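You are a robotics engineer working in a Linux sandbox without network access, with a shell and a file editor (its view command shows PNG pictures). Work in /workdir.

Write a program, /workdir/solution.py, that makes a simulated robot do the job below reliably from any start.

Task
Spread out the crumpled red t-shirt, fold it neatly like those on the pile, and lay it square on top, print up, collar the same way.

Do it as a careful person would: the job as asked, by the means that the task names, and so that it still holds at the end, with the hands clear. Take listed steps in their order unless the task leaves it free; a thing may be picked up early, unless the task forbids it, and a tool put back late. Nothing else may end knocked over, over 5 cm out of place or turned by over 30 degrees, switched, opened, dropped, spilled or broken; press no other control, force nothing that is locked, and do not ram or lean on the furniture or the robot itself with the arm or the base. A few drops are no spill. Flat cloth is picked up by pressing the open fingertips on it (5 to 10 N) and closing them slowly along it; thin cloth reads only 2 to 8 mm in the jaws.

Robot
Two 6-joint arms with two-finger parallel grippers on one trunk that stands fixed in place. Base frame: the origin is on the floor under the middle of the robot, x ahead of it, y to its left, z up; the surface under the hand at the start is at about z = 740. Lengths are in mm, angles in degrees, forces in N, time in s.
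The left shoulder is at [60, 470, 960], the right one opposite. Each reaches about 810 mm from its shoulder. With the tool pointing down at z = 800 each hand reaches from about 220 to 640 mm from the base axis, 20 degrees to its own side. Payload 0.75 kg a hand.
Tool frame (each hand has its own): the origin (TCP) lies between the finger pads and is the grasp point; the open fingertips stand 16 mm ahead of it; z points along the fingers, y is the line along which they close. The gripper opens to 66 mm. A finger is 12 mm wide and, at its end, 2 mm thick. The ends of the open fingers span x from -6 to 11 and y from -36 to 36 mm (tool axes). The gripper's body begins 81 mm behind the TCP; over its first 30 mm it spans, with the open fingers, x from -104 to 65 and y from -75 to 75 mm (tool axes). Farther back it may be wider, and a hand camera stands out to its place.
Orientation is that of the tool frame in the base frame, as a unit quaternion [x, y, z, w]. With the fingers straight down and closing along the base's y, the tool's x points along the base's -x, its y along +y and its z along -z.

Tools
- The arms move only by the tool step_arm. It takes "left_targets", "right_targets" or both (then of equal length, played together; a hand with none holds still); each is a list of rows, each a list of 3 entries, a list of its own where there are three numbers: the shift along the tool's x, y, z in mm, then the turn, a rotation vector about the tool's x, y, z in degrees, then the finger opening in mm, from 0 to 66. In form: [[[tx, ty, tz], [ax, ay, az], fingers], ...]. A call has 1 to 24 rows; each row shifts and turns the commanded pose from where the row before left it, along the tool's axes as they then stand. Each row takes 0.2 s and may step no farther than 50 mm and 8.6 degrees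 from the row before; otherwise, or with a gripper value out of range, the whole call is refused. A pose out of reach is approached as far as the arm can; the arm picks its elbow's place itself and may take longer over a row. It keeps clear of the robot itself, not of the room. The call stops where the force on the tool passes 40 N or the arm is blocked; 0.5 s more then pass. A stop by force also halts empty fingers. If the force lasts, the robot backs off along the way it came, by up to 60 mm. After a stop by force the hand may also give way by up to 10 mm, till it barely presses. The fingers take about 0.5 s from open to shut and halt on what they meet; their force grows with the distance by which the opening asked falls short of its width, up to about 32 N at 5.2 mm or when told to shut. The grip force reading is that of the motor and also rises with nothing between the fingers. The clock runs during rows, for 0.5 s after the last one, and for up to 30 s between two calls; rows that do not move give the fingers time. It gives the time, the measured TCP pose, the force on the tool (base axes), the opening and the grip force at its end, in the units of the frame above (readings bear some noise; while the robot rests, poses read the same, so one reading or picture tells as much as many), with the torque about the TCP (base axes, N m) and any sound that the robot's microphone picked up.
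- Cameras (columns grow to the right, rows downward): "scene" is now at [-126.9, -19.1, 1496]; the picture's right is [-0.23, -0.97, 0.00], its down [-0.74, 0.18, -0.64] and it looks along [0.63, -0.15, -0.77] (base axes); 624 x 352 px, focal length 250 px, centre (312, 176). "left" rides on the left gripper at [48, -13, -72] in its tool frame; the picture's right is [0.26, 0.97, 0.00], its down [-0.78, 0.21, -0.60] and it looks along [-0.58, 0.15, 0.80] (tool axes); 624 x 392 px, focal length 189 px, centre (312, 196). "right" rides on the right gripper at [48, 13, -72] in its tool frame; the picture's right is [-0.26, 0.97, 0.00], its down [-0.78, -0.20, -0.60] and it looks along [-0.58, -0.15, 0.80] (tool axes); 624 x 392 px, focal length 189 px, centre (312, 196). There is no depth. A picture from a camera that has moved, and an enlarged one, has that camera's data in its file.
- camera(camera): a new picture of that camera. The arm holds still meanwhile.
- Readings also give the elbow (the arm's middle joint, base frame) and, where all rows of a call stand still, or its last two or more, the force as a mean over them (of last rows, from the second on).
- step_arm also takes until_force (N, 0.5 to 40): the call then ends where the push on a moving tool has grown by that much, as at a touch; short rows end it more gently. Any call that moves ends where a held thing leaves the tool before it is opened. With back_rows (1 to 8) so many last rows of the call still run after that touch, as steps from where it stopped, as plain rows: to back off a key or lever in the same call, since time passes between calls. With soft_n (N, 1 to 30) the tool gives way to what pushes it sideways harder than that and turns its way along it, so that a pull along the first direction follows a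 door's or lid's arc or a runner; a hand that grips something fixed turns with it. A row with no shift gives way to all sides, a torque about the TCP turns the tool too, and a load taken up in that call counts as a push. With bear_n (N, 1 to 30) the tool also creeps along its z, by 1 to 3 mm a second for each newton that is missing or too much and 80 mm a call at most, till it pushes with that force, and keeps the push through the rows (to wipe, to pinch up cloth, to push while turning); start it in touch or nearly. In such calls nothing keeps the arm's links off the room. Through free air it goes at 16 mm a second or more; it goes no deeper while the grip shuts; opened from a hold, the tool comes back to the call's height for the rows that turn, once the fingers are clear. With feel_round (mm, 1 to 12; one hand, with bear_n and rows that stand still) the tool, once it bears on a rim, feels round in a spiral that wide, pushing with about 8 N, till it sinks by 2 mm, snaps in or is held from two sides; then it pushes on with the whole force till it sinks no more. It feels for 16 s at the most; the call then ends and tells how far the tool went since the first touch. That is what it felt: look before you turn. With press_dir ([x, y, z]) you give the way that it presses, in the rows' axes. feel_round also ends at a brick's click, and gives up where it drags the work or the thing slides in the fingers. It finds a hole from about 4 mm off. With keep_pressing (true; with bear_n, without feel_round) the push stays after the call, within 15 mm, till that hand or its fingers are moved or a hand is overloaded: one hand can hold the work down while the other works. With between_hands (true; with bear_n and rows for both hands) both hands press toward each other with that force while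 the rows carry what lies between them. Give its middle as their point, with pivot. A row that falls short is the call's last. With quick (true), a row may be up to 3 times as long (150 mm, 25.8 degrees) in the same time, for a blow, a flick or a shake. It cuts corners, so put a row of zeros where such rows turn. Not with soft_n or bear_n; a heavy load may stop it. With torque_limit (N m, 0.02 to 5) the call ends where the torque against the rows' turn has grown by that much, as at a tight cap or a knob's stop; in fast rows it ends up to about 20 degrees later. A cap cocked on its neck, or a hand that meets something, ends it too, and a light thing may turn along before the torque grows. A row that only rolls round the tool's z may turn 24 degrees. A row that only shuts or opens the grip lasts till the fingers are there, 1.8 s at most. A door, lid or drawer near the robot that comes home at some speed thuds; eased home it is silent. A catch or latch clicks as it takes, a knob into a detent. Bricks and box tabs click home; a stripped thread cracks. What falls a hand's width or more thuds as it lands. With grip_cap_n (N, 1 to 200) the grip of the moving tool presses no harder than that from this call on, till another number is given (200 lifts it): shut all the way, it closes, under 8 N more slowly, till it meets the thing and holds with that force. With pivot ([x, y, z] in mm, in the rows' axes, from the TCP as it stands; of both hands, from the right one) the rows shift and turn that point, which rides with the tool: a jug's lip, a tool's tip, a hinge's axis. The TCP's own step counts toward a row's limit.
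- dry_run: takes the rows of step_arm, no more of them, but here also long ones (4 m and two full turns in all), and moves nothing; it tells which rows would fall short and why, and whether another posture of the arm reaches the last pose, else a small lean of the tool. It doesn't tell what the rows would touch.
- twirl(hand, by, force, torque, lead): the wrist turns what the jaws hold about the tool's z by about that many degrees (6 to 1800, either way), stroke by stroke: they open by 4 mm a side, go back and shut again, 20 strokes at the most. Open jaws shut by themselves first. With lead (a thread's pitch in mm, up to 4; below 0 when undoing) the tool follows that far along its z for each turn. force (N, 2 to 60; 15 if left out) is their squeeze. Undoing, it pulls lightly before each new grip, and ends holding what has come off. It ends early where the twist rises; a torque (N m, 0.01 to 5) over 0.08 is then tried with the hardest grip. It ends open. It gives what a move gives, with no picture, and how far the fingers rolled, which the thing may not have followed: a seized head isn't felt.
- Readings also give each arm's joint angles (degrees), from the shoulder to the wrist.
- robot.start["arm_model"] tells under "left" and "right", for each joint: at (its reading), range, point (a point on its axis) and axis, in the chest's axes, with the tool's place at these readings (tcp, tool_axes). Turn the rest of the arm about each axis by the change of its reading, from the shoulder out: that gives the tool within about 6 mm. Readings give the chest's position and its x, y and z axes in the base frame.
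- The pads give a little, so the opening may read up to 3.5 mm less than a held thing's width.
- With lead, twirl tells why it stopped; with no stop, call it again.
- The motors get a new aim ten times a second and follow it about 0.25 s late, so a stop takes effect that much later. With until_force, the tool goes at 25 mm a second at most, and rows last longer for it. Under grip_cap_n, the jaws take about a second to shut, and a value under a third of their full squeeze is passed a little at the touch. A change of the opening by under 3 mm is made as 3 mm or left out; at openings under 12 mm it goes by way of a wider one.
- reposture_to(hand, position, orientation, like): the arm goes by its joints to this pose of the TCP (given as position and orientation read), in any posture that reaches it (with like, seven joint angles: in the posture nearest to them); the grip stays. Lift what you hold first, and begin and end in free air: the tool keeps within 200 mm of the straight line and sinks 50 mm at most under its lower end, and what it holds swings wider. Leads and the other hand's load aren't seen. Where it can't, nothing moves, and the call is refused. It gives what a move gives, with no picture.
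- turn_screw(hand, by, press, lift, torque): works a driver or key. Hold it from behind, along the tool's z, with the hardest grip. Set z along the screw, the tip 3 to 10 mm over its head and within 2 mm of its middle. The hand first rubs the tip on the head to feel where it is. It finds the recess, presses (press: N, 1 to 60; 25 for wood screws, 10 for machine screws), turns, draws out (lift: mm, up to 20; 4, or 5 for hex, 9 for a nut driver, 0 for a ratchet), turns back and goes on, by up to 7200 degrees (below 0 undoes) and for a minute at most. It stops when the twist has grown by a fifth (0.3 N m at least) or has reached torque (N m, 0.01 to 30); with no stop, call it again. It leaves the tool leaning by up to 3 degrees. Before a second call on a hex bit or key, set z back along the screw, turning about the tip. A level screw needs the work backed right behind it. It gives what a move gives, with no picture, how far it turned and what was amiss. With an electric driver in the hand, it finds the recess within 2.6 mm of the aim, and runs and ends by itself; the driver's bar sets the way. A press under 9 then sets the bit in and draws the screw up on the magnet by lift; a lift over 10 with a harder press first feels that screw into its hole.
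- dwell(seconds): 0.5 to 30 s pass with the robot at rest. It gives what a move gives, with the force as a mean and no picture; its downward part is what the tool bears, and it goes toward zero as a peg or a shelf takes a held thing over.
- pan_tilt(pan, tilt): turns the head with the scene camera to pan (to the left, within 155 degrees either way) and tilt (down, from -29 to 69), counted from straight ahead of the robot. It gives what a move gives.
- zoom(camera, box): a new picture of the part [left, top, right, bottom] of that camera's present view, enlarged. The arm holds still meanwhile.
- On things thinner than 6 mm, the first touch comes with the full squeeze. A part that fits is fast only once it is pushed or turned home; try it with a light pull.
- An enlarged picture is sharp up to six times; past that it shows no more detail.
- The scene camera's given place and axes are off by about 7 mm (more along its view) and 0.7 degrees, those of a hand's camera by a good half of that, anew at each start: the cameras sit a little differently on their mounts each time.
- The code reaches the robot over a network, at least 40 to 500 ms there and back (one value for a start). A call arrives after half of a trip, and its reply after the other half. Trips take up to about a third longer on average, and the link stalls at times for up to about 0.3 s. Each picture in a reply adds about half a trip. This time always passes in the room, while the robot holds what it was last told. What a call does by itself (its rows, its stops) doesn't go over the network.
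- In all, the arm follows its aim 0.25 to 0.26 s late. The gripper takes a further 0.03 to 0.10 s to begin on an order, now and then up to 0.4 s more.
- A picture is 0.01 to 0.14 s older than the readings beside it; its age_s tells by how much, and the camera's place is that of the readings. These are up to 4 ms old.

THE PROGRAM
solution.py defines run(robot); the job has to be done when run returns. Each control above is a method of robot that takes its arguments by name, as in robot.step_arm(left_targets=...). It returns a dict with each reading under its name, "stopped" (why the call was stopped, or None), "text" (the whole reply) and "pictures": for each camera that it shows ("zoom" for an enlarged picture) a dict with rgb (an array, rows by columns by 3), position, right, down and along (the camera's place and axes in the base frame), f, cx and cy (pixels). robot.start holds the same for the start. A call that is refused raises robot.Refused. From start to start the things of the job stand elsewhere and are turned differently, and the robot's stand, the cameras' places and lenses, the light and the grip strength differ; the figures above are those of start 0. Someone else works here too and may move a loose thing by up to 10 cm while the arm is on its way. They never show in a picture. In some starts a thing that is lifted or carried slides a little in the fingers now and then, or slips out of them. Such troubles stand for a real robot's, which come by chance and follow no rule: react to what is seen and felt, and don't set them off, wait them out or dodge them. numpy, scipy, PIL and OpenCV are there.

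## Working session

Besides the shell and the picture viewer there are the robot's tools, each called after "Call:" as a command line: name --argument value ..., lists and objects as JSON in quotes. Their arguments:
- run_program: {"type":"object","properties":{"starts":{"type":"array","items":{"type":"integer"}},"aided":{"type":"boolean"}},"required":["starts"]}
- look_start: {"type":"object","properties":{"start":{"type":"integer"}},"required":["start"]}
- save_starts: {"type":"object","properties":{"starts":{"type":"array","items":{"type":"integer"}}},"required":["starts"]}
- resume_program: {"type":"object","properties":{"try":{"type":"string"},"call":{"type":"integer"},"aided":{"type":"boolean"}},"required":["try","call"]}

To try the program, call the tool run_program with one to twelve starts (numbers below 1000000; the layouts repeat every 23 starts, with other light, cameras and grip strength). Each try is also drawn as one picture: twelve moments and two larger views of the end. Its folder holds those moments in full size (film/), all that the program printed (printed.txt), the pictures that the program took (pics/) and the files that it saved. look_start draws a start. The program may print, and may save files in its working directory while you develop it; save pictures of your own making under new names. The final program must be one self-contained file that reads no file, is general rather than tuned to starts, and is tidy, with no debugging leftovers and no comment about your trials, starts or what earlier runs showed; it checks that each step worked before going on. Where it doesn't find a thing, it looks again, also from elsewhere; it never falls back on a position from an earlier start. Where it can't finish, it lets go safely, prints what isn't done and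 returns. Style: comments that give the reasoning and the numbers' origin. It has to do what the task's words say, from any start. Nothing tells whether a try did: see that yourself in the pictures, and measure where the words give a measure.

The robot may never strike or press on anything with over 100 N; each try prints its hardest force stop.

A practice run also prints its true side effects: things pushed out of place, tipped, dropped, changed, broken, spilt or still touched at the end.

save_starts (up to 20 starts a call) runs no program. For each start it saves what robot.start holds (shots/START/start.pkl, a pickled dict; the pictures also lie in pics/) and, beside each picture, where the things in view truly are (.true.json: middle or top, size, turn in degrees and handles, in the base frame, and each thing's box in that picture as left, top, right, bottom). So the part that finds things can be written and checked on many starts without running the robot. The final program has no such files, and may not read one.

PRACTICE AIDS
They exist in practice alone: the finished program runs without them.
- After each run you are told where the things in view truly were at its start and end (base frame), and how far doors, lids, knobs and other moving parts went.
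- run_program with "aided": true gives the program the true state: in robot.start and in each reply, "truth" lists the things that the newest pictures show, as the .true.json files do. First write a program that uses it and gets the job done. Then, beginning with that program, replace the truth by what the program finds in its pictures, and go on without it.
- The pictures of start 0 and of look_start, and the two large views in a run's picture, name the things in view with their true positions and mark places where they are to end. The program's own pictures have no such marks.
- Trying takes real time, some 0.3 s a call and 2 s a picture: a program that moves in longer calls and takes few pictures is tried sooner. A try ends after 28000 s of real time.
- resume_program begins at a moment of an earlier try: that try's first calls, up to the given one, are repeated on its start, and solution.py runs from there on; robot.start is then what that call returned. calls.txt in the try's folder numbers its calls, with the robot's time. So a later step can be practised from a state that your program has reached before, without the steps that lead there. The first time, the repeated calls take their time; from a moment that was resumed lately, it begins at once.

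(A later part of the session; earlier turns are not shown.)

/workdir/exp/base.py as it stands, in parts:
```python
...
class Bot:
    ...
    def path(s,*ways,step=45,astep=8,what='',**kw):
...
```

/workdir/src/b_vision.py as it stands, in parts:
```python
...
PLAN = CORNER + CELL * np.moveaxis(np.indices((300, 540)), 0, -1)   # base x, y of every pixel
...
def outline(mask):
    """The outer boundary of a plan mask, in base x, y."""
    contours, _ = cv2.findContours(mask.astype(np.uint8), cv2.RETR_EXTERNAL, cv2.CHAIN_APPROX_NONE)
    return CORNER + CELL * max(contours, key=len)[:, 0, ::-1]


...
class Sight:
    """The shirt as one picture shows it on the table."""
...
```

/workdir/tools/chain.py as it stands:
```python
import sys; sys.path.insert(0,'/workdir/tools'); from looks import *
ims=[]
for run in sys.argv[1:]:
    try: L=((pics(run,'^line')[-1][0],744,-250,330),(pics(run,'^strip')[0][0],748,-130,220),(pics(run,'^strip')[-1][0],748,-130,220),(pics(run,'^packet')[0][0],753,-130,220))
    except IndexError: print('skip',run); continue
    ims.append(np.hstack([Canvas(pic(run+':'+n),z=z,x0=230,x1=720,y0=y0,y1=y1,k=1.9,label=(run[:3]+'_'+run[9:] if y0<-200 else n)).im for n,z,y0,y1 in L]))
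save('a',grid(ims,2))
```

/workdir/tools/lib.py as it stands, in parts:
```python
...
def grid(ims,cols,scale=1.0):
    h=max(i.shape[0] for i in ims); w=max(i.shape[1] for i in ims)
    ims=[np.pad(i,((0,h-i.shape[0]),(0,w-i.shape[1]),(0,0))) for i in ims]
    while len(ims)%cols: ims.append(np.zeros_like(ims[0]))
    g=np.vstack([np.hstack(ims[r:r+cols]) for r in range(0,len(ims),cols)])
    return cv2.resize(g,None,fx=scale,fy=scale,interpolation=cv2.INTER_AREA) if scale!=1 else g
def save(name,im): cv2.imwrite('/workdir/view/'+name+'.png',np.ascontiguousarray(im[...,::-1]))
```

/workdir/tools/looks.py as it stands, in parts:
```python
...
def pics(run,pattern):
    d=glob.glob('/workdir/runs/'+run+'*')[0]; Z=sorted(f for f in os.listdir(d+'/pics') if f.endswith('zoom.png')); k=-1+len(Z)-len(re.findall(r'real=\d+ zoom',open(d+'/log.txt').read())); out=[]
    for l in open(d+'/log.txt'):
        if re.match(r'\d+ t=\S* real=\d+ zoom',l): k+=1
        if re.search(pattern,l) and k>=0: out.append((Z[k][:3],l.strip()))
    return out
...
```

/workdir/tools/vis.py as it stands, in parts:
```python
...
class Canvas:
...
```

```bash
cd /workdir; cat tools/tr.py; cat tools/sel.py; cat tools/see.py; ls runs/057_start68 runs/057_start68/film; ls runs/057_start68/pics | tr '\n' ' '
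```

```text
import sys; sys.path.insert(0,'/workdir/tools'); from looks import *
ims=[]
for run in sys.argv[1:]:
    P=pics(run,'^packet')[-1][0]; O=pics(run,'^on pile'); H=[n for n,l in pics(run,'^pile at') if n>P][0]
    p=pic(run+':'+P); g=S.Sight(p,753); c=S.PLAN[g.mask].mean(0)
    ims.append(Canvas(p,z=753,x0=c[0]-170,x1=c[0]+170,y0=c[1]-160,y1=c[1]+160,k=0.8,label=run+' '+P).im)
    h=pic(run+':'+H).rgb; ims.append(cv2.resize(h,(int(h.shape[1]*425/h.shape[0]),425))[:,:400].copy())
    p=pic(run+':'+O[-1][0]); g=S.Sight(p,814); c=S.PLAN[g.mask].mean(0)
    ims.append(Canvas(p,z=814,x0=c[0]-170,x1=c[0]+170,y0=c[1]-160,y1=c[1]+160,k=0.8,label=run+' '+O[-1][0]).im)
save('a',grid(ims,6,0.72))
# usage: sel.py cols k RUN pattern slice [box] [z]
import sys; sys.path.insert(0,'/workdir/tools'); from looks import *
cols,k=int(sys.argv[1]),float(sys.argv[2]); O=dict(a.split('=') for a in sys.argv[3:] if '=' in a); A=[a for a in sys.argv[3:] if '=' not in a]
x0,x1,y0,y1=eval(O.get('box','220,730,-240,320')); ims=[]
for run,pat,sl in zip(A[::3],A[1::3],A[2::3]):
    for n,l in eval('pics(run,pat)['+sl+']'):
        ims.append(Canvas(pic(run+':'+n),z=float(O.get('z',814 if l.startswith(('on pile','trial')) else 746)),x0=x0,x1=x1,y0=y0,y1=y1,k=k,label=run[9:]+' '+n+' '+l[:5]).im)
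save('a',grid(ims,cols))
# usage: see.py cols k RUN:PIC ... [box=x0,x1,y0,y1] [z=..]
import sys; sys.path.insert(0,'/workdir/tools'); from vis import *
A=[a for a in sys.argv[3:] if '=' not in a]; O=dict(a.split('=') for a in sys.argv[3:] if '=' in a)
x0,x1,y0,y1=eval(O.get('box','200,740,-280,330'))
save('a',grid([Canvas(pic(a),z=float(O.get('z',746)),label=a,k=float(sys.argv[2]),x0=x0,x1=x1,y0=y0,y1=y1).im for a in A],int(sys.argv[1])))
runs/057_start68:
calls.txt
film
film.png
log.txt
pics
printed.txt
solution.py
state.pkl

runs/057_start68/film:
00_0s.png
01_13s.png
02_32s.png
03_61s.png
04_79s.png
05_100s.png
06_123s.png
07_149s.png
08_176s.png
09_222s.png
10_261s.png
11_299s.png
000_left.json 000_left.png 000_right.json 000_right.png 000_scene.json 000_scene.png 002_scene.json 002_scene.png 004_zoom.json 004_zoom.png 007_zoom.json 007_zoom.png 009_zoom.json 009_zoom.png 012_zoom.json 012_zoom.png 013_zoom.json 013_zoom.png 014_zoom.json 014_zoom.png 015_zoom.json 015_zoom.png 016_zoom.json 016_zoom.png 018_zoom.json 018_zoom.png 025_zoom.json 025_zoom.png 027_zoom.json 027_zoom.png 032_zoom.json 032_zoom.png 034_zoom.json 034_zoom.png 040_zoom.json 040_zoom.png 043_zoom.json 043_zoom.png 050_zoom.json 050_zoom.png 053_zoom.json 053_zoom.png 057_zoom.json 057_zoom.png 059_zoom.json 059_zoom.png 066_zoom.json 066_zoom.png 068_zoom.json 068_zoom.png 073_zoom.json 073_zoom.png 075_zoom.json 075_zoom.png 081_zoom.json 081_zoom.png 084_zoom.json 084_zoom.png 090_zoom.json 090_zoom.png 092_zoom.json 092_zoom.png 096_zoom.json 096_zoom.png 097_zoom.json 097_zoom.png 100_zoom.json 100_zoom.png 110_zoom.json 110_zoom.png 111_zoom.json 111_zoom.png 114_zoom.json 114_zoom.png 118_zoom.json 118_zoom.png 123_zoom.json 123_zoom.png 125_zoom.json 125_zoom.png 130_zoom.json 130_zoom.png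 135_zoom.json 135_zoom.png 136_zoom.json 136_zoom.png 138_zoom.json 138_zoom.png 145_zoom.json 145_zoom.png 155_zoom.json 155_zoom.png 156_zoom.json 156_zoom.png 157_zoom.json 157_zoom.png 167_zoom.json 167_zoom.png 168_zoom.json 168_zoom.png 170_zoom.json 170_zoom.png 185_zoom.json 185_zoom.png 191_zoom.json 191_zoom.png 199_zoom.json 199_zoom.png 207_zoom.json 207_zoom.png 210_zoom.json 210_zoom.png 211_zoom.json 211_zoom.png 222_zoom.json 222_zoom.png 229_zoom.json 229_zoom.png 
```

```bash
cd /workdir; python tools/tr.py 056_start64 057_start67 057_start68 055_start65 052_start37 >/dev/null 2>&1; python -c "
from PIL import Image; print(Image.open('view/a.png').size)"
```

```text
(1728, 920)
```

View /workdir/view/a.png

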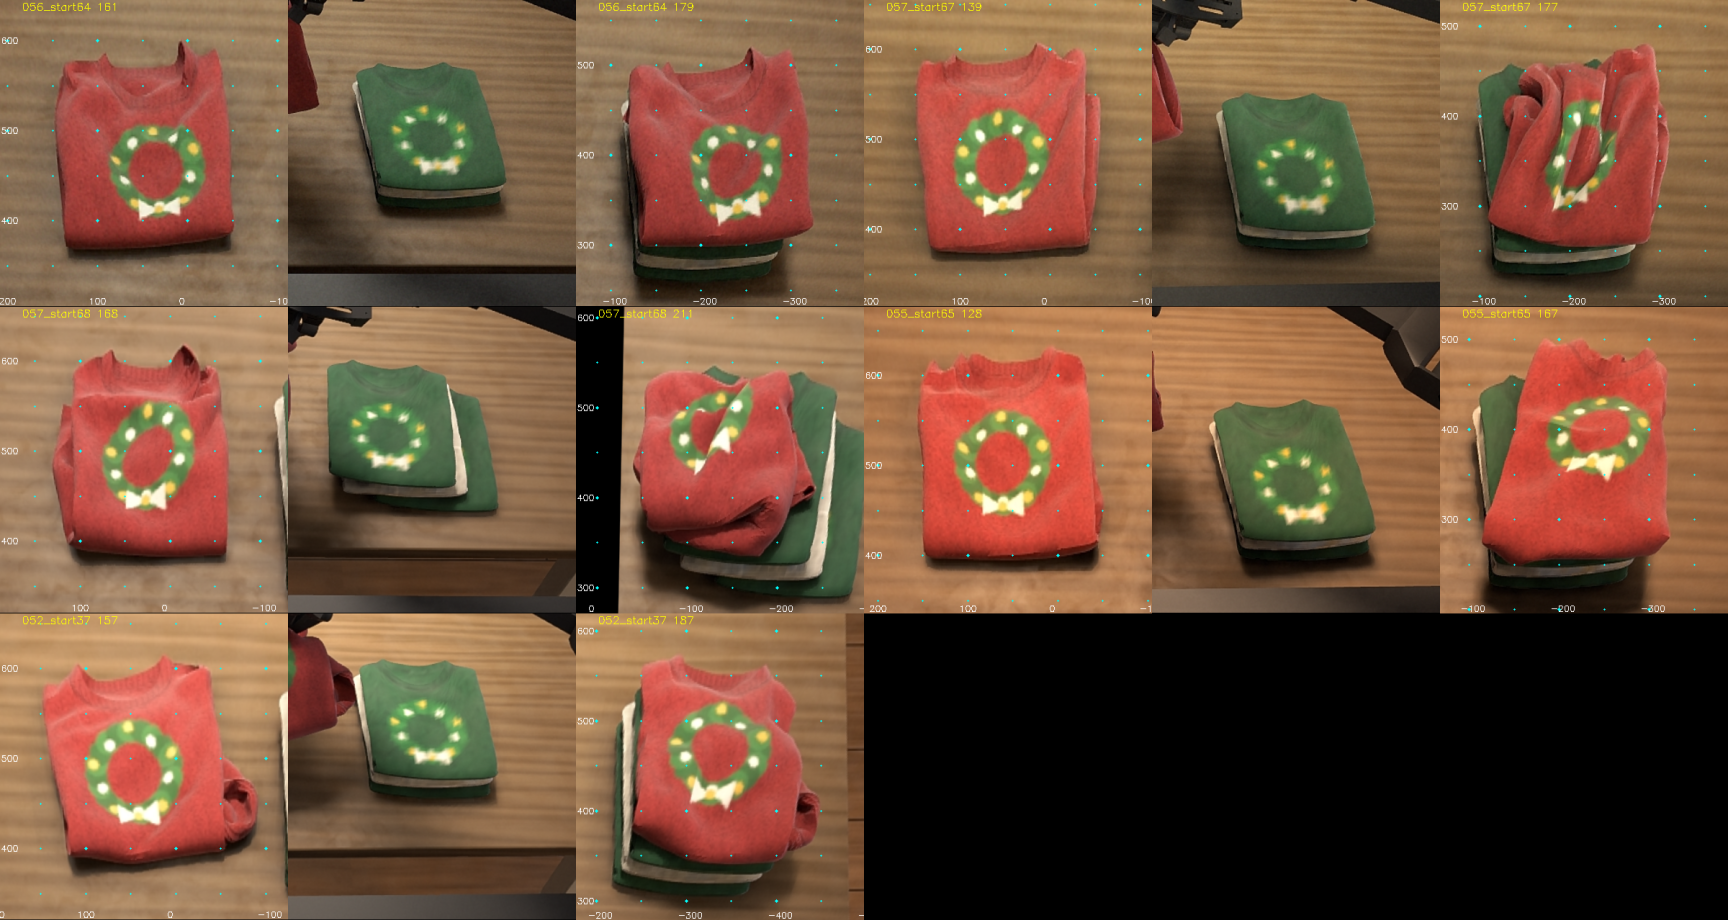

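```bash
cd /workdir; for r in runs/053* runs/055* runs/056* runs/057*; do echo "=== $r"; grep -h "^corners\|widths\|^fold at\|^side\|^length\|^packet\|^line" $r/log.txt | sed -e 's/np.float64//g' -e 's/\(\.[0-9]\)[0-9]*/\1/g' | cut -c1-200 | tail -12; done; cat tools/half.py
```

```text
=== runs/053_start37
line [686.  66.] -175.6 shown [430. 312. 316. 223.] amiss [12.6  4.4  1.3 -4.4]
line after
fold at -169.0 92.4 92.9 shift [21.  1.] more 21.3
fold at -85.1 88.5 85.0 shift [-0. -6.] more 0.4
   widths [(20, -92, 72), (75, -92, 93), (130, -96, 101), (185, -93, 90), (240, -89, 83), (295, -87, 85), (350, -87, 88), (405, -82, 81)]
=== runs/055_start63
corners {'left': [[-139.0, 32.0], [-66.0, 42.0]], 'right': [[142.0, 32.0], [66.0, 42.0]]}
corners {}
fold at -185.4 94.5 93.0 shift [24. -2.] more 23.8
fold at -76.0 94.7 96.9 shift [1. 4.] more -0.7
   widths [(20, -97, 97), (75, -96, 109), (130, -98, 107), (185, -97, 92), (240, -92, 90), (295, -90, 89), (350, -85, 85), (405, -75, 73)]
side left 99.6 122.0
side right 110.4 81.7
   widths [(20, -102, 96), (75, -96, 110), (130, -99, 104), (185, -97, 98), (240, -94, 93), (295, -90, 91), (350, -87, 86), (405, -76, 75)]
side left 101.5 27.8
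side right 110.4 75.8
   widths [(20, -106, 91), (75, -101, 109), (130, -103, 102), (185, -100, 98), (240, -95, 95), (295, -91, 90), (350, -87, 86), (405, -78, 73)]
   widths [(20, -106, 91), (75, -101, 108), (130, -103, 102), (185, -100, 97), (240, -95, 95), (295, -91, 90), (350, -88, 86), (405, -78, 73)]
=== runs/055_start65
side left 95.5 99.0
side right 82.4 178.8
   widths [(20, -90, 76), (75, -93, 82), (130, -95, 80), (185, -92, 81), (240, -89, 78), (295, -87, 82), (350, -85, 87), (405, -83, 92)]
length back 46.3 hem [580.5  52.1] end [591.5  51.8] heading -1.3 -1.3
packet [507.  56.] 2.6 [190. 223.] out 9.2 print 2848.0
packet [508.  56.] 2.6 [190. 222.] out 9.3 print 2824.0
packet [507.  56.] 2.6 [190. 223.] out 9.4 print 2816.0
line [674.  52.] 179.5 shown [434. 319. 319. 240.] amiss [15.6 -0.5  0.9 -3.7]
corners {'left': [[-146.0, 32.0], [-66.0, 42.0]], 'right': [[145.0, 32.0], [66.0, 58.0]]}
corners {}
fold at -194.0 114.5 109.9 shift [61. -6.] more 60.7
   widths [(20, 0, 0), (75, -41, 64), (130, -65, 77), (185, -64, 65), (240, -58, 52), (295, -42, 13), (350, 0, 0), (405, 0, 0)]
=== runs/056_start64
fold at -188.5 98.7 83.9 shift [ 22. -24.] more 21.6
fold at -75.9 94.2 95.0 shift [3. 1.] more -2.8
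   widths [(20, -90, 73), (75, -89, 75), (130, -88, 78), (185, -90, 79), (240, -86, 87), (295, -97, 88), (350, -84, 86), (405, -56, 73)]
side left 90.5 42.3
side right 80.5 192.5
side left 90.5 42.3
side right 80.5 192.5
   widths [(20, -90, 73), (75, -88, 76), (130, -89, 78), (185, -89, 80), (240, -86, 87), (295, -97, 88), (350, -84, 86), (405, -57, 71)]
length back 47.5 hem [564.4  53.1] end [575.4  53.6] heading 2.6 2.6
packet [476.  49.] 4.2 [190. 207.] out 2.7 print 3680.0
packet [476.  49.] 3.7 [190. 207.] out 2.8 print 3672.0
packet [476.  49.] 4.2 [190. 207.] out 2.7 print 3640.0
=== runs/056_start66
line [674.  -2.] 179.5 shown [414. 311. 306. 191.] amiss [-38.4  -0.5 -10.6  -0.9]
line [659.  45.] -179.2 shown [390. 313. 320. 205.] amiss [ 4.4  0.8  3.5 -8.8]
=== runs/057_start67
fold at -195.0 96.1 91.9 shift [25. -7.] more 25.0
fold at -78.8 94.0 87.0 shift [ 2. -8.] more -2.2
   widths [(20, -91, 64), (75, -87, 66), (130, -89, 72), (185, -88, 73), (240, -86, 81), (295, -84, 85), (350, -84, 89), (405, -79, 80)]
side left 93.2 -8.5
side right 73.3 198.2
side left 93.2 -8.5
side right 73.3 198.2
   widths [(20, -91, 64), (75, -88, 65), (130, -90, 71), (185, -88, 73), (240, -87, 81), (295, -85, 84), (350, -85, 88), (405, -79, 77)]
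length back 45.5 hem [559.5  44.1] end [582.5  43.4] heading -1.8 -1.8
packet [483.  46.] 4.2 [194. 214.] out 7.8 print 4064.0
packet [483.  46.] 4.2 [194. 214.] out 7.9 print 4080.0
packet [483.  46.] 3.7 [194. 213.] out 7.3 print 4024.0
=== runs/057_start68
fold at -218.9 93.0 84.0 shift [ 15. -14.] more 14.8
fold at -76.0 95.7 90.9 shift [ 3. -6.] more -3.4
   widths [(20, -84, 61), (75, -81, 78), (130, -83, 80), (185, -86, 79), (240, -86, 83), (295, -85, 84), (350, -87, 87), (405, -83, 87)]
side left 86.0 198.0
side right 81.0 160.4
side left 86.0 198.0
side right 81.0 160.4
   widths [(20, -83, 62), (75, -81, 78), (130, -82, 81), (185, -86, 79), (240, -85, 84), (295, -85, 84), (350, -86, 87), (405, -83, 87)]
length back 82.8 hem [563.0  33.6] end [579.6  34.0] heading 1.5 1.5
packet [492.  29.] 0.0 [186. 216.] out 8.0 print 3884.0
packet [492.  29.] 0.0 [186. 215.] out 8.0 print 3892.0
packet [492.  29.] 0.0 [186. 216.] out 8.0 print 3868.0
import sys; sys.path.insert(0,'/workdir/tools'); from looks import *
ims=[]
for run in sys.argv[1:]:
    for n,z in ((pics(run,'^strip')[-1][0],748),(pics(run,'^length')[-1][0],746),(pics(run,'^packet')[0][0],753)):
        ims.append(Canvas(pic(run+':'+n),z=z,x0=220,x1=720,y0=-130,y1=200,k=1.35,label=run+' '+n).im)
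save('a',grid(ims,6))
```

```bash
cd /workdir; python tools/chain.py 055_start65 056_start64 057_start67 057_start68 >/dev/null 2>&1; python -c "
from PIL import Image; print(Image.open('view/a.png').size)"
```

```text
(1722, 516)
```

View /workdir/view/a.png

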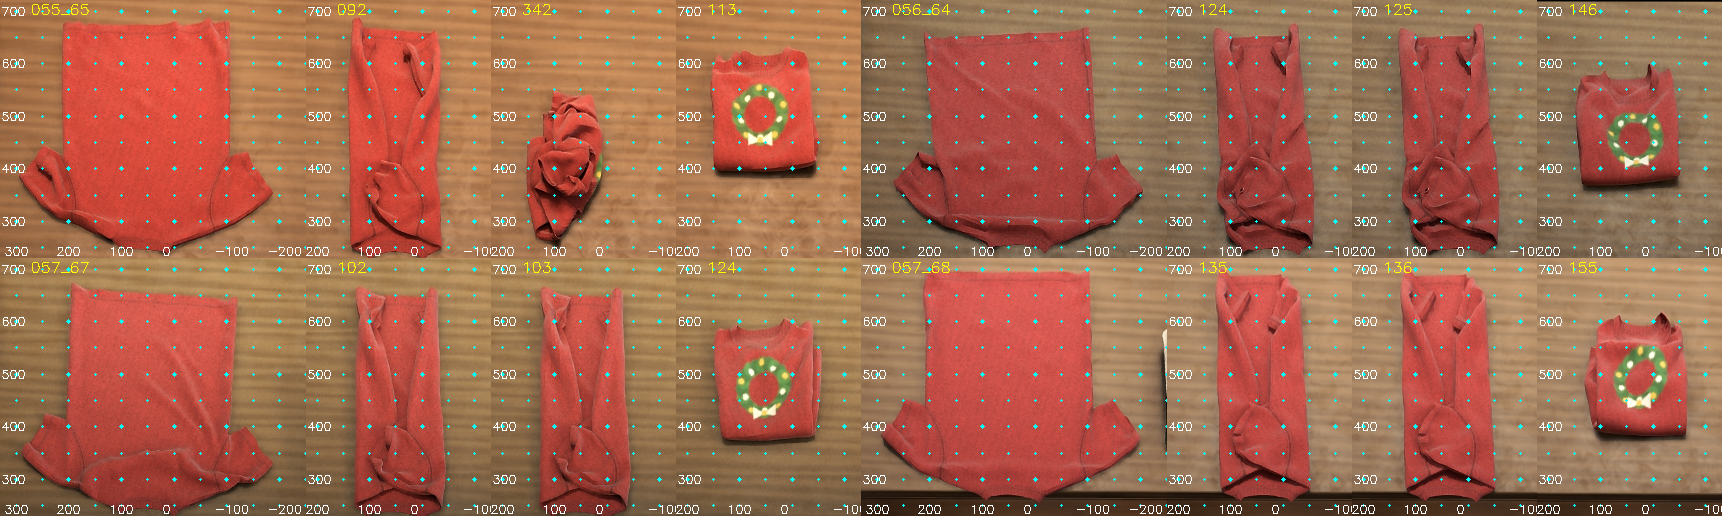

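```bash
cd /workdir; cat tools/looks.py; for r in 056_start64 057_start67 057_start68 055_start63; do grep -n "zoom\|^corners\|^fold at\|^strip" runs/$r/log.txt | grep -A14 -m1 "^[0-9]*:corners" | cut -c1-90; done | head -70
```

```text
# usage: looks.py RUN cols pattern  -> pictures taken just before log lines that match
import sys; sys.path.insert(0,'/workdir/tools'); from vis import *
import re
S.LOG=lambda *a:0
def pics(run,pattern):
    d=glob.glob('/workdir/runs/'+run+'*')[0]; Z=sorted(f for f in os.listdir(d+'/pics') if f.endswith('zoom.png')); k=-1+len(Z)-len(re.findall(r'real=\d+ zoom',open(d+'/log.txt').read())); out=[]
    for l in open(d+'/log.txt'):
        if re.match(r'\d+ t=\S* real=\d+ zoom',l): k+=1
        if re.search(pattern,l) and k>=0: out.append((Z[k][:3],l.strip()))
    return out
if __name__=='__main__':
    run=sys.argv[1]; ims=[]; L=pics(run,sys.argv[3]); L=eval('L['+(sys.argv[4] if len(sys.argv)>4 else ':')+']')
    for n,l in L:
        p=pic(run+':'+n); g=S.Sight(p); c=Canvas(p,label=n+' '+l[:5],k=1.9,x1=760,y0=-300,y1=380)
        if l.startswith('spread'):
            m=g.find_seams()
            for h,col in zip(S.HANDS,((0,255,0),(0,0,255))):
                if m: c.dot(m[h],col,4)
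        ims.append(c.im)
    save('a',grid(ims,int(sys.argv[2])))
84:corners {'left': [[-142.0, 32.0], [-63.0, 42.0]], 'right': [[143.0, 32.0], [63.0, 46.0]
86:69 t= real=1 zoom zoom<glance
96:79 t= real=1 zoom zoom<search
97:corners {}
98:80 t= real=1 zoom zoom<search
100:82 t= real=1 zoom zoom<glance
104:86 t= real=1 zoom zoom<glance
105:fold at -188.50000000000003 98.73529939967226 83.99999999999997 shift [ 22. -24.] more
109:90 t= real=1 zoom zoom<search
111:92 t= real=1 zoom zoom<glance
116:97 t= real=1 zoom zoom<glance
117:fold at -75.99999999999999 94.26580001043516 95.00000000000003 shift [3. 1.] more -2.8
121:101 t= real=1 zoom zoom<search
123:strip [653.  43.] -177.3 length 418.0 top 97.0 all 97.0
128:102 t= real=1 zoom zoom<search
63:corners {'left': [[-145.0, 32.0], [-66.0, 42.0]], 'right': [[144.0, 32.0], [66.0, 42.0]
65:50 t= real=1 zoom zoom<glance
74:59 t= real=1 zoom zoom<search
75:corners {}
76:60 t= real=1 zoom zoom<search
78:62 t= real=1 zoom zoom<glance
82:66 t= real=2 zoom zoom<glance
83:fold at -195.0 96.18550404283403 91.99999999999997 shift [25. -7.] more 25.022604851400
87:70 t= real=1 zoom zoom<search
89:72 t= real=1 zoom zoom<glance
94:77 t= real=3 zoom zoom<glance
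95:fold at -78.81449595716592 94.00000000000001 87.00000000000001 shift [ 2. -8.] more -2.
99:81 t= real=1 zoom zoom<search
101:strip [648.  33.] 178.2 length 425.0 top 88.0 all 93.0
106:82 t= real=1 zoom zoom<search
101:corners {'left': [[-147.0, 32.0], [-66.0, 42.0]], 'right': [[144.0, 32.0], [66.0, 82.0
103:81 t= real=1 zoom zoom<glance
112:90 t= real=1 zoom zoom<search
113:corners {}
114:91 t= real=1 zoom zoom<search
116:93 t= real=1 zoom zoom<glance
120:97 t= real=1 zoom zoom<glance
121:fold at -218.99999999999994 93.0000000000001 84.00000000000007 shift [ 15. -14.] more 
125:101 t= real=1 zoom zoom<search
127:103 t= real=1 zoom zoom<glance
131:107 t= real=1 zoom zoom<glance
132:fold at -76.00000000000006 95.76495135221617 90.99999999999996 shift [ 3. -6.] more -3
136:111 t= real=1 zoom zoom<search
138:strip [688.  45.] -178.5 length 432.0 top 87.0 all 87.0
143:112 t= real=1 zoom zoom<search
64:corners {'left': [[-139.0, 32.0], [-66.0, 42.0]], 'right': [[142.0, 32.0], [66.0, 42.0]
66:50 t= real=1 zoom zoom<glance
75:59 t= real=1 zoom zoom<search
76:corners {}
77:60 t= real=1 zoom zoom<search
79:62 t= real=1 zoom zoom<glance
83:66 t= real=2 zoom zoom<glance
84:fold at -185.49999999999991 94.50000000000006 93.00000000000004 shift [24. -2.] more 23
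91:72 t= real=3 zoom zoom<glance
92:fold at -76.00000000000007 94.73267907139278 96.99999999999997 shift [1. 4.] more -0.72
96:76 t= real=1 zoom zoom<search
98:strip [657.  22.] -177.3 length 425.0 top 96.0 all 110.0
102:78 t= real=1 zoom zoom<glance
110:86 t= real=2 zoom zoom<search
112:strip [661.  22.] -177.3 length 429.0 top 98.0 all 110.0
```

```bash
cd /workdir; cat > tools/corn.py <<'E'
import sys; sys.path.insert(0,'/workdir/tools'); from looks import *
ims=[]
for run in sys.argv[1:]:
    Z=[n for n,l in pics(run,r'zoom zoom<search')]
    c=pics(run,r'^corners \{\}')[0][0]; s=pics(run,'^strip')[0][0]; i=Z.index(c)
    for n in (c,Z[i+2] if Z[i+2]<s else Z[i+1],s):
        ims.append(Canvas(pic(run+':'+n),z=746,x0=250,x1=720,y0=-160,y1=240,k=1.35,label=run+' '+n).im)
        g=S.Sight(pic(run+':'+n),746); xm=np.percentile(S.PLAN[g.mask][:,0],99)
        print(run,n,[(int(v),)+tuple(int(f(S.PLAN[g.mask&(abs(S.PLAN[...,0]-(xm-v))<2)][:,1])) for f in (max,min,np.ptp)) for v in (25,50,90,130,180)])
save('a',grid(ims,6))
E
python tools/corn.py 056_start64 057_start67 057_start68 055_start63
```

```text
056_start64 098 [(25, 150, -48, 198), (50, 154, -56, 210), (90, 164, -68, 232), (130, 168, -84, 252), (180, 180, -100, 280)]
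056_start64 111 [(25, 134, -48, 182), (50, 134, -56, 190), (90, 130, -68, 198), (130, 128, -84, 212), (180, 126, -98, 224)]
056_start64 124 [(25, 132, -30, 162), (50, 132, -32, 164), (90, 128, -38, 166), (130, 126, -40, 166), (180, 124, -44, 168)]
057_start67 075 [(25, 130, -56, 186), (50, 132, -58, 190), (90, 154, -68, 222), (130, 174, -76, 250), (180, 190, -84, 274)]
057_start67 088 [(25, 122, -56, 178), (50, 122, -58, 180), (90, 126, -66, 192), (130, 130, -74, 204), (180, 130, -84, 214)]
057_start67 102 [(25, 124, -30, 154), (50, 120, -30, 150), (90, 124, -32, 156), (130, 126, -34, 160), (180, 126, -34, 160)]
057_start68 110 [(25, 142, -28, 170), (50, 148, -42, 190), (90, 160, -76, 236), (130, 172, -102, 274), (180, 184, -108, 292)]
057_start68 123 [(25, 130, -24, 154), (50, 130, -38, 168), (90, 128, -70, 198), (130, 130, -100, 230), (180, 132, -106, 238)]
057_start68 135 [(25, 128, -28, 156), (50, 128, -34, 162), (90, 124, -36, 160), (130, 124, -38, 162), (180, 126, -38, 164)]
055_start63 072 [(25, 130, -80, 210), (50, 132, -84, 216), (90, 142, -94, 236), (130, 152, -112, 264), (180, 166, -120, 286)]
055_start63 073 [(25, 130, -80, 210), (50, 132, -84, 216), (90, 142, -94, 236), (130, 152, -110, 262), (180, 166, -120, 286)]
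055_start63 093 [(25, 118, -80, 198), (50, 116, -84, 200), (90, 114, -92, 206), (130, 114, -88, 202), (180, 112, -78, 190)]
```

View /workdir/view/a.png

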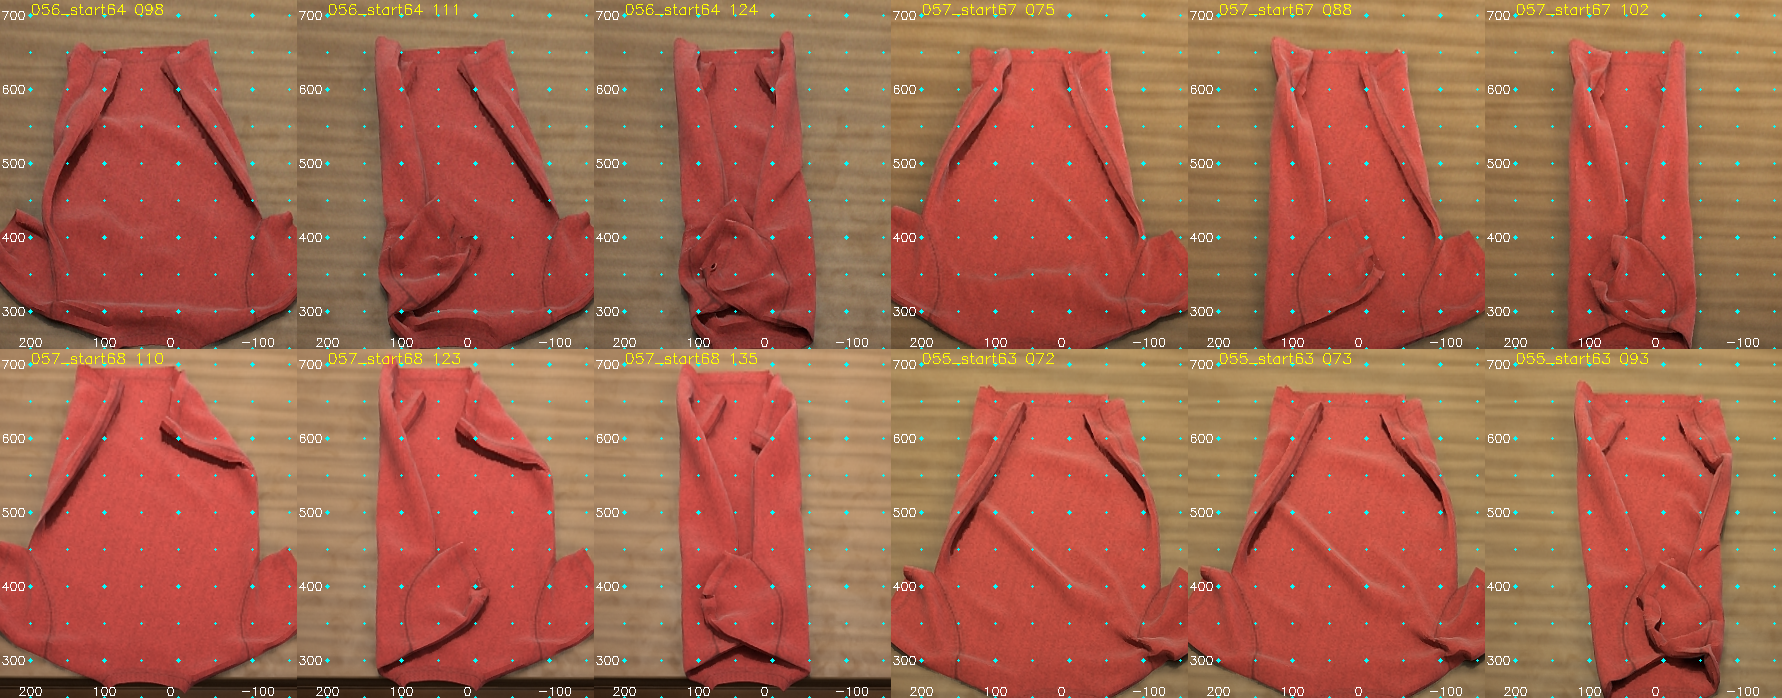

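```bash
cd /workdir; python - <<'E'
import sys; sys.path.insert(0,'/workdir/tools'); from looks import *
ims=[]
for run in ('056_start64','057_start67','057_start68','055_start65'):
    L=pics(run,'^length')[0][0]; P=pics(run,'^packet')[0][0]
    g=S.Sight(pic(run+':'+L),746); e=S.outline(g.mask)
    c=Canvas(pic(run+':'+L),z=746,x0=300,x1=650,y0=-120,y1=200,k=0.8,label=run+' '+L); ims.append(c.im)
    c=Canvas(pic(run+':'+P),z=750,x0=300,x1=650,y0=-120,y1=200,k=0.8,label=run+' '+P)
    for q in e[::3]:
        if q[0]>420: c.dot(q,(0,255,255),1)
    ims.append(c.im)
save('a',grid(ims,4))
E
for r in 056_start64 057_start67 057_start68; do grep -A11 "^length" runs/$r/log.txt | grep -v "truth\|green" | sed -e 's/real=[0-9]* step_arm//' -e 's/ w\[[-0-9, ]*\]//g' -e 's/\(\.[0-9]\)[0-9]*/\1/g' | cut -c1-150; done
```

```text
length back 47.5 hem [564.4  53.1] end [575.4  53.6] heading 2.6 2.6
112 t=166.5  carry<steer | l [302, 111, 869] F[-5, 6, 0] gap 1.9/4 | r [308, -29, 870] F[-6, -8, 0] gap 2.6/24
113 t=167.8  carry<steer | l [404, 112, 865] F[-7, 7, -1] gap 1.9/4 | r [409, -21, 865] F[-7, -8, 0] gap 2.6/24
114 t=169.0  carry<steer | l [505, 118, 862] F[-9, 7, -1] gap 1.9/3 | r [513, -16, 860] F[-12, -11, -1] gap 2.6/24
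115 t=170.0  carry<steer | l [537, 119, 824] F[-9, 6, 2] gap 1.9/4 | r [544, -15, 824] F[-14, -11, 0] gap 2.6/24
116 t=171.2  carry<steer | l [560, 120, 790] F[-11, 7, 2] gap 1.9/4 | r [567, -12, 793] F[3, 4, 2] gap 2.6/24
117 t=172.0  carry<steer | l [574, 122, 761] F[-11, 7, 3] gap 1.9/4 | r [580, -12, 767] F[3, 2, 3] gap 2.6/23
118 t=173.6  wipe_off<fold_in_half | l [613, 130, 783] F[-8, 4, -2] gap 24.0/0 | r [616, -22, 775] F[-5, -3, -4] gap 24.3/0
119 t=177.2  step_aside<wipe_off | l [304, 467, 978] F[7, -1, 0] gap 40.0/0 | r [305, -466, 976] F[7, 0, 1] gap 40.3/0
120 t= real=2 zoom zoom<search
packet [476.  49.] 4.2 [190. 207.] out 2.7 print 3680.0
demand the packet is not neat True
length back 45.5 hem [559.5  44.1] end [582.5  43.4] heading -1.8 -1.8
92 t=151.0  carry<steer | l [301, 123, 866] F[-7, 4, 0] gap 2.0/33 | r [296, -18, 871] F[-5, -7, 0] gap 3.2/33
93 t=152.5  carry<steer | l [415, 117, 865] F[-8, 5, -1] gap 1.9/33 | r [411, -21, 865] F[-6, -7, -1] gap 3.2/33
94 t=153.8  carry<steer | l [517, 113, 861] F[-10, 6, -1] gap 1.7/33 | r [512, -24, 860] F[-10, -9, -2] gap 3.2/33
95 t=155.1  carry<steer | l [549, 113, 825] F[-12, 7, 1] gap 1.7/33 | r [545, -26, 826] F[-12, -9, 2] gap 3.1/33
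96 t=156.2  carry<steer | l [571, 114, 789] F[-13, 6, 2] gap 1.7/32 | r [567, -25, 790] F[-13, -10, 2] gap 3.1/33
97 t=157.2  carry<steer | l [584, 114, 762] F[-13, 5, 2] gap 1.7/33 | r [584, -23, 767] F[1, 4, 2] gap 3.1/33
98 t=158.9  wipe_off<fold_in_half | l [627, 121, 779] F[-9, 5, -3] gap 23.6/0 | r [623, -36, 777] F[-4, -2, -3] gap 24.1/0
99 t=162.6  step_aside<wipe_off | l [304, 468, 980] F[8, -1, 2] gap 39.8/0 | r [303, -466, 979] F[7, 1, 1] gap 40.1/0
100 t= real=1 zoom zoom<search
packet [483.  46.] 4.2 [194. 214.] out 7.8 print 4064.0
demand the packet is not neat True
length back 82.8 hem [563.0  33.6] end [579.6  34.0] heading 1.5 1.5
121 t=188.1  carry<steer | l [296, 96, 866] F[-5, 6, 0] gap 2.2/31 | r [302, -42, 869] F[-5, -6, 0] gap 3.3/31
122 t=189.5  carry<steer | l [406, 98, 867] F[-8, 6, 0] gap 2.2/31 | r [411, -38, 868] F[-8, -7, 0] gap 3.3/30
123 t=190.9  carry<steer | l [512, 100, 859] F[-11, 7, 0] gap 2.2/31 | r [516, -35, 861] F[-12, -9, 0] gap 3.3/31
124 t=191.9  carry<steer | l [543, 102, 825] F[-12, 7, 2] gap 2.2/31 | r [547, -35, 824] F[-14, -10, 0] gap 3.3/31
125 t=192.8  carry<steer | l [564, 101, 790] F[-12, 7, 2] gap 2.2/32 | r [570, -33, 794] F[-2, -1, 2] gap 3.3/31
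126 t=193.8  carry<steer | l [578, 102, 761] F[-12, 7, 4] gap 2.2/31 | r [583, -34, 761] F[2, 3, 3] gap 3.3/31
127 t=195.5  wipe_off<fold_in_half | l [619, 113, 783] F[-9, 4, -2] gap 24.4/0 | r [619, -44, 769] F[-4, -3, -4] gap 24.4/0
128 t=199.1  step_aside<wipe_off | l [302, 469, 978] F[8, 0, 1] gap 40.3/0 | r [302, -467, 977] F[7, 0, 2] gap 40.3/0
129 t= real=2 zoom zoom<search
packet [492.  29.] 0.0 [186. 216.] out 8.0 print 3884.0
demand the packet is not neat True
```

View /workdir/view/a.png

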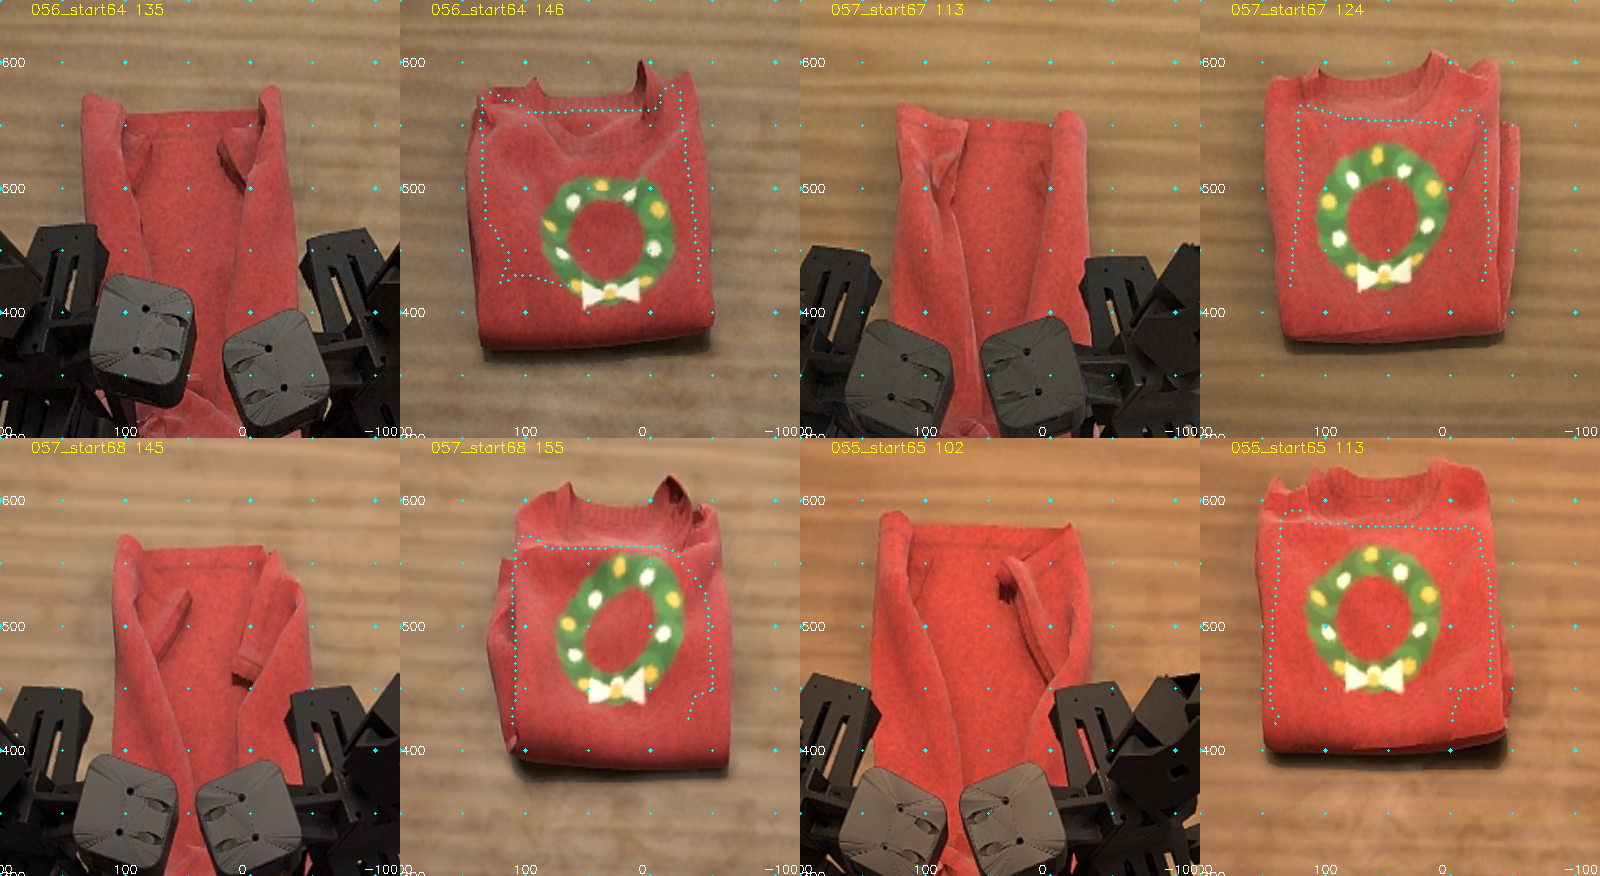

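```bash
cd /workdir; for r in runs/049* runs/05[0-7]*; do echo "=== $r: $(grep -h "^pile at\|^on pile\|^trial" $r/log.txt | sed -e 's/np.float64//g' -e 's/\(\.[0-9]\)[0-9]*/\1/g' -e 's/pile at//' | cut -c1-75 | tr '\n' ';')"; done; grep -A12 "^touch" runs/057_start68/log.txt | grep -v "truth\|green" | sed -e 's/real=[0-9]* step_arm//' | cut -c1-150 | head -16
```

```text
=== runs/049_start39:  [ 320. -339.] 2; [ 320. -338.] 1; [ 337. -245.] 5; [ 336. -352.] 6;
=== runs/049_start43:  [ 461. -283.] 2; [ 461. -283.] 2; [ 458. -313.] 0; [ 426. -251.] 5; [ 433. -284.] 8; [ 443. -304.] 4; [ 448. -277.] 3;
=== runs/049_start45:  [ 460. -328.] 2; [ 460. -328.] 2; [ 414. -244.] -1; [ 433. -326.] 0; [ 434. -351.] 5; [ 439. -329.] 3;
=== runs/049_start46:  [ 363. -380.] 2; [ 363. -380.] 2; [ 363. -280.] 8; [ 371. -226.] 3; [ 378. -262.] 0; [ 372. -389.] 0;
=== runs/049_start48:  [ 415. -286.] 2; [ 415. -286.] 2; [ 414. -310.] 2; [ 405. -252.] 5; [ 409. -280.] 4;
=== runs/049_start57:  [ 413. -380.] 2; [ 412. -380.] 2; [ 387. -253.] 2; [ 402. -371.] 4;
=== runs/050_start39:  [ 321. -339.] 2; [ 321. -338.] 1; [ 318. -236.] 12; [ 341. -364.] 5; [ 339. -343.] 11;
=== runs/050_start43:  [ 461. -283.] 2; [ 461. -283.] 2; [ 457. -327.] 0; [ 420. -245.] 4; [ 432. -289.] 5; [ 433. -286.] 4; [ 446. -324.] 5; [ 446. -284.] 0;
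=== runs/050_start45:  [ 460. -328.] 2; [ 460. -328.] 2; [ 444. -241.] 3; [ 453. -333.] -2;
=== runs/050_start46:  [ 363. -380.] 2; [ 363. -380.] 2; [ 372. -244.] 7; [ 375. -392.] 2;
=== runs/051_start39:  [ 321. -338.] 0; [ 321. -338.] 1; [ 318. -233.] 11; [ 335. -357.] 5; [ 329. -338.] 11;
=== runs/051_start43:  [ 461. -283.] 2; [ 461. -283.] 2; [ 451. -329.] 1; [ 426. -235.] 6; [ 443. -291.] 6;
=== runs/051_start45:  [ 460. -328.] 2; [ 460. -328.] 2; [ 447. -234.] 2; [ 448. -332.] -2;
=== runs/051_start46:  [ 363. -380.] 2; [ 363. -380.] 2; [ 357. -234.] 7; [ 375. -387.] 3;
=== runs/052_start37:  [ 460. -327.] 3; [ 459. -327.] 2; [ 459. -327.] 2; [ 454. -208.] 0; [ 454. -209.] 0;trial 0 [3. 6.] 0.0 miss 3.0 at [array([38., 37., 27.]), array([-30.,  38.,;on pile [-2. -1.] 0.0 [179. 206.] out 24.0 edges [-2. 20. -6.  0.];on pile [-1. -1.] 0.0 [180. 206.] out 24.0 edges [-2. 20. -6.  0.]; [ 450. -336.] 0;on pile [-2. -1.] 0.0 [182. 210.] out 20.0 edges [ 1. 18. -4.  0.];
=== runs/052_start62:  [ 320. -330.] 2; [ 320. -330.] 2; [ 320. -330.] 2; [ 320. -330.] 2; [ 320. -330.] 2; [ 320. -330.] 2; [ 320. -330.] 2; [ 315. -208.] 10; [ 324. -233.] 8; [ 324. -233.] 8;trial 0 [ -6. -19.] 13.5 miss 48.2 at [array([39., 26., 17.]), array([-58.,;
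=== runs/053_start37: 
=== runs/054_start37: 
=== runs/055_start63:  [ 417. -329.] 2; [ 417. -329.] 2; [ 417. -329.] 2; [ 417. -329.] 2; [ 417. -329.] 2; [ 417. -329.] 2;
=== runs/055_start65:  [ 370. -380.] 2; [ 370. -380.] 2; [ 370. -380.] 2; [ 365. -211.] 4; [ 364. -211.] 5;trial 0 [ 14. -26.] 21.0 miss 71.4 at [array([39., 34., 23.]), array([-40.,;trial 1 [14. 10.] 6.0 miss 26.7 at [array([ 8., 70., 27.]), array([-68.,  5;trial 2 [-9.  2.] -1.5 miss 12.2 at [array([-11.,  62.,  24.]), array([-84.;on pile [-18.   5.] -4.0 [179. 226.] out 26.8 edges [10. 22. 10.  4.]; [ 365. -211.] 4; [ 376. -383.] 0; [ 376. -383.] 0; [ 376. -383.] 0;
=== runs/056_start64:  [ 401. -385.] 2; [ 401. -385.] 2; [ 401. -385.] 2; [ 402. -215.] 3; [ 402. -215.] 3;trial 0 [-9.  3.] 0.0 miss 9.1 at [array([46., 50., 26.]), array([-50.,  50;on pile [-7. -1.] 1.5 [191. 199.] out 8.7 edges [ 4. 12. -8. -5.];on pile [-7. -1.] 1.5 [191. 199.] out 8.7 edges [ 4. 12. -9. -5.]; [ 409. -398.] 0;
=== runs/056_start66:  [ 461. -285.] 2; [ 461. -285.] 2; [ 456. -329.] 0; [ 456. -329.] 0;
=== runs/057_start67:  [ 360. -381.] 3; [ 360. -381.] 3; [ 359. -381.] 3; [ 362. -212.] 0; [ 362. -212.] 0;trial 0 [0. 0.] 13.5 miss 29.3 at [array([34., 32., 25.]), array([-49.,  33;trial 1 [3. 3.] 3.0 miss 9.1 at [array([27., 42., 28.]), array([-54.,  28.,;on pile [-3. -4.] -6.5 [173. 199.] out 11.9 edges [  8.   4. -13.  -2.];on pile [-3. -4.] -6.5 [172. 199.] out 11.9 edges [  8.   4. -13.  -2.]; [ 353. -401.] -1; [ 355. -383.] 2;
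=== runs/057_start68:  [ 459. -333.] 2; [ 459. -333.] 2; [ 459. -333.] 2; [ 443. -212.] 2; [ 447. -172.] -4;trial 0 [-22. -13.] -21.0 miss 69.3 at [array([47., 36., 19.]), array([-37.;trial 1 [  2. -15.] -7.5 miss 32.4 at [array([78., 34., 20.]), array([-3., ;trial 2 [ 3. -0.] -7.5 miss 18.7 at [array([79., 48., 24.]), array([ 2., 76;on pile [37. -8.] 1.0 [170. 192.] out 22.0 edges [ 37. -24. -20.   4.];on pile [37. -8.] 1.0 [170. 192.] out 22.0 edges [ 37. -24. -20.   4.]; [ 455. -350.] 0; [ 454. -317.] 6;
touch [ 506. -447.  743.] 0.2 stopped in row 21 
134 t=209.5  push_pile<move_pile | r [501, -432, 743] F[8, -2, -4] gap 65.9/0 w[23, 51, -110]
pushed [ 501. -432.  743.] [-2. -2. -8.] -3.9
135 t=210.7  push_pile<move_pile | r [486, -400, 746] F[10, -1, -5] gap 65.9/0 w[24, 48, -108]
pushed [ 486. -400.  746.] [-3. -5. -9.] -4.7
136 t=211.8  push_pile<move_pile | r [471, -370, 747] F[9, -1, -5] gap 65.9/0 w[25, 45, -104]
pushed [ 471. -370.  747.] [-2. -5. -8.] -5.1
137 t=213.0  push_pile<move_pile | r [457, -340, 747] F[9, 0, -4] gap 65.9/0 w[26, 42, -101]
pushed [ 457. -340.  747.] [-1. -5. -8.] -4.5
138 t=214.1  push_pile<move_pile | r [441, -310, 747] F[9, 1, -5] gap 65.9/0 w[27, 39, -97]
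pushed [ 441. -310.  747.] [-1. -6. -8.] -4.7
139 t=218.3  push_pile<move_pile | r [302, -467, 978] F[7, 0, 1] gap 40.0/0 w[0, 76, 0]
140 t= real=1 zoom zoom<search
--
touch [441. -52. 758.] 0.0 stopped in row 6 (
183 t=273.8  push_pile<move_pile | r [436, -72, 746] F[5, 8, -5] gap 65.9/0 w[-11, 82, 147]
```

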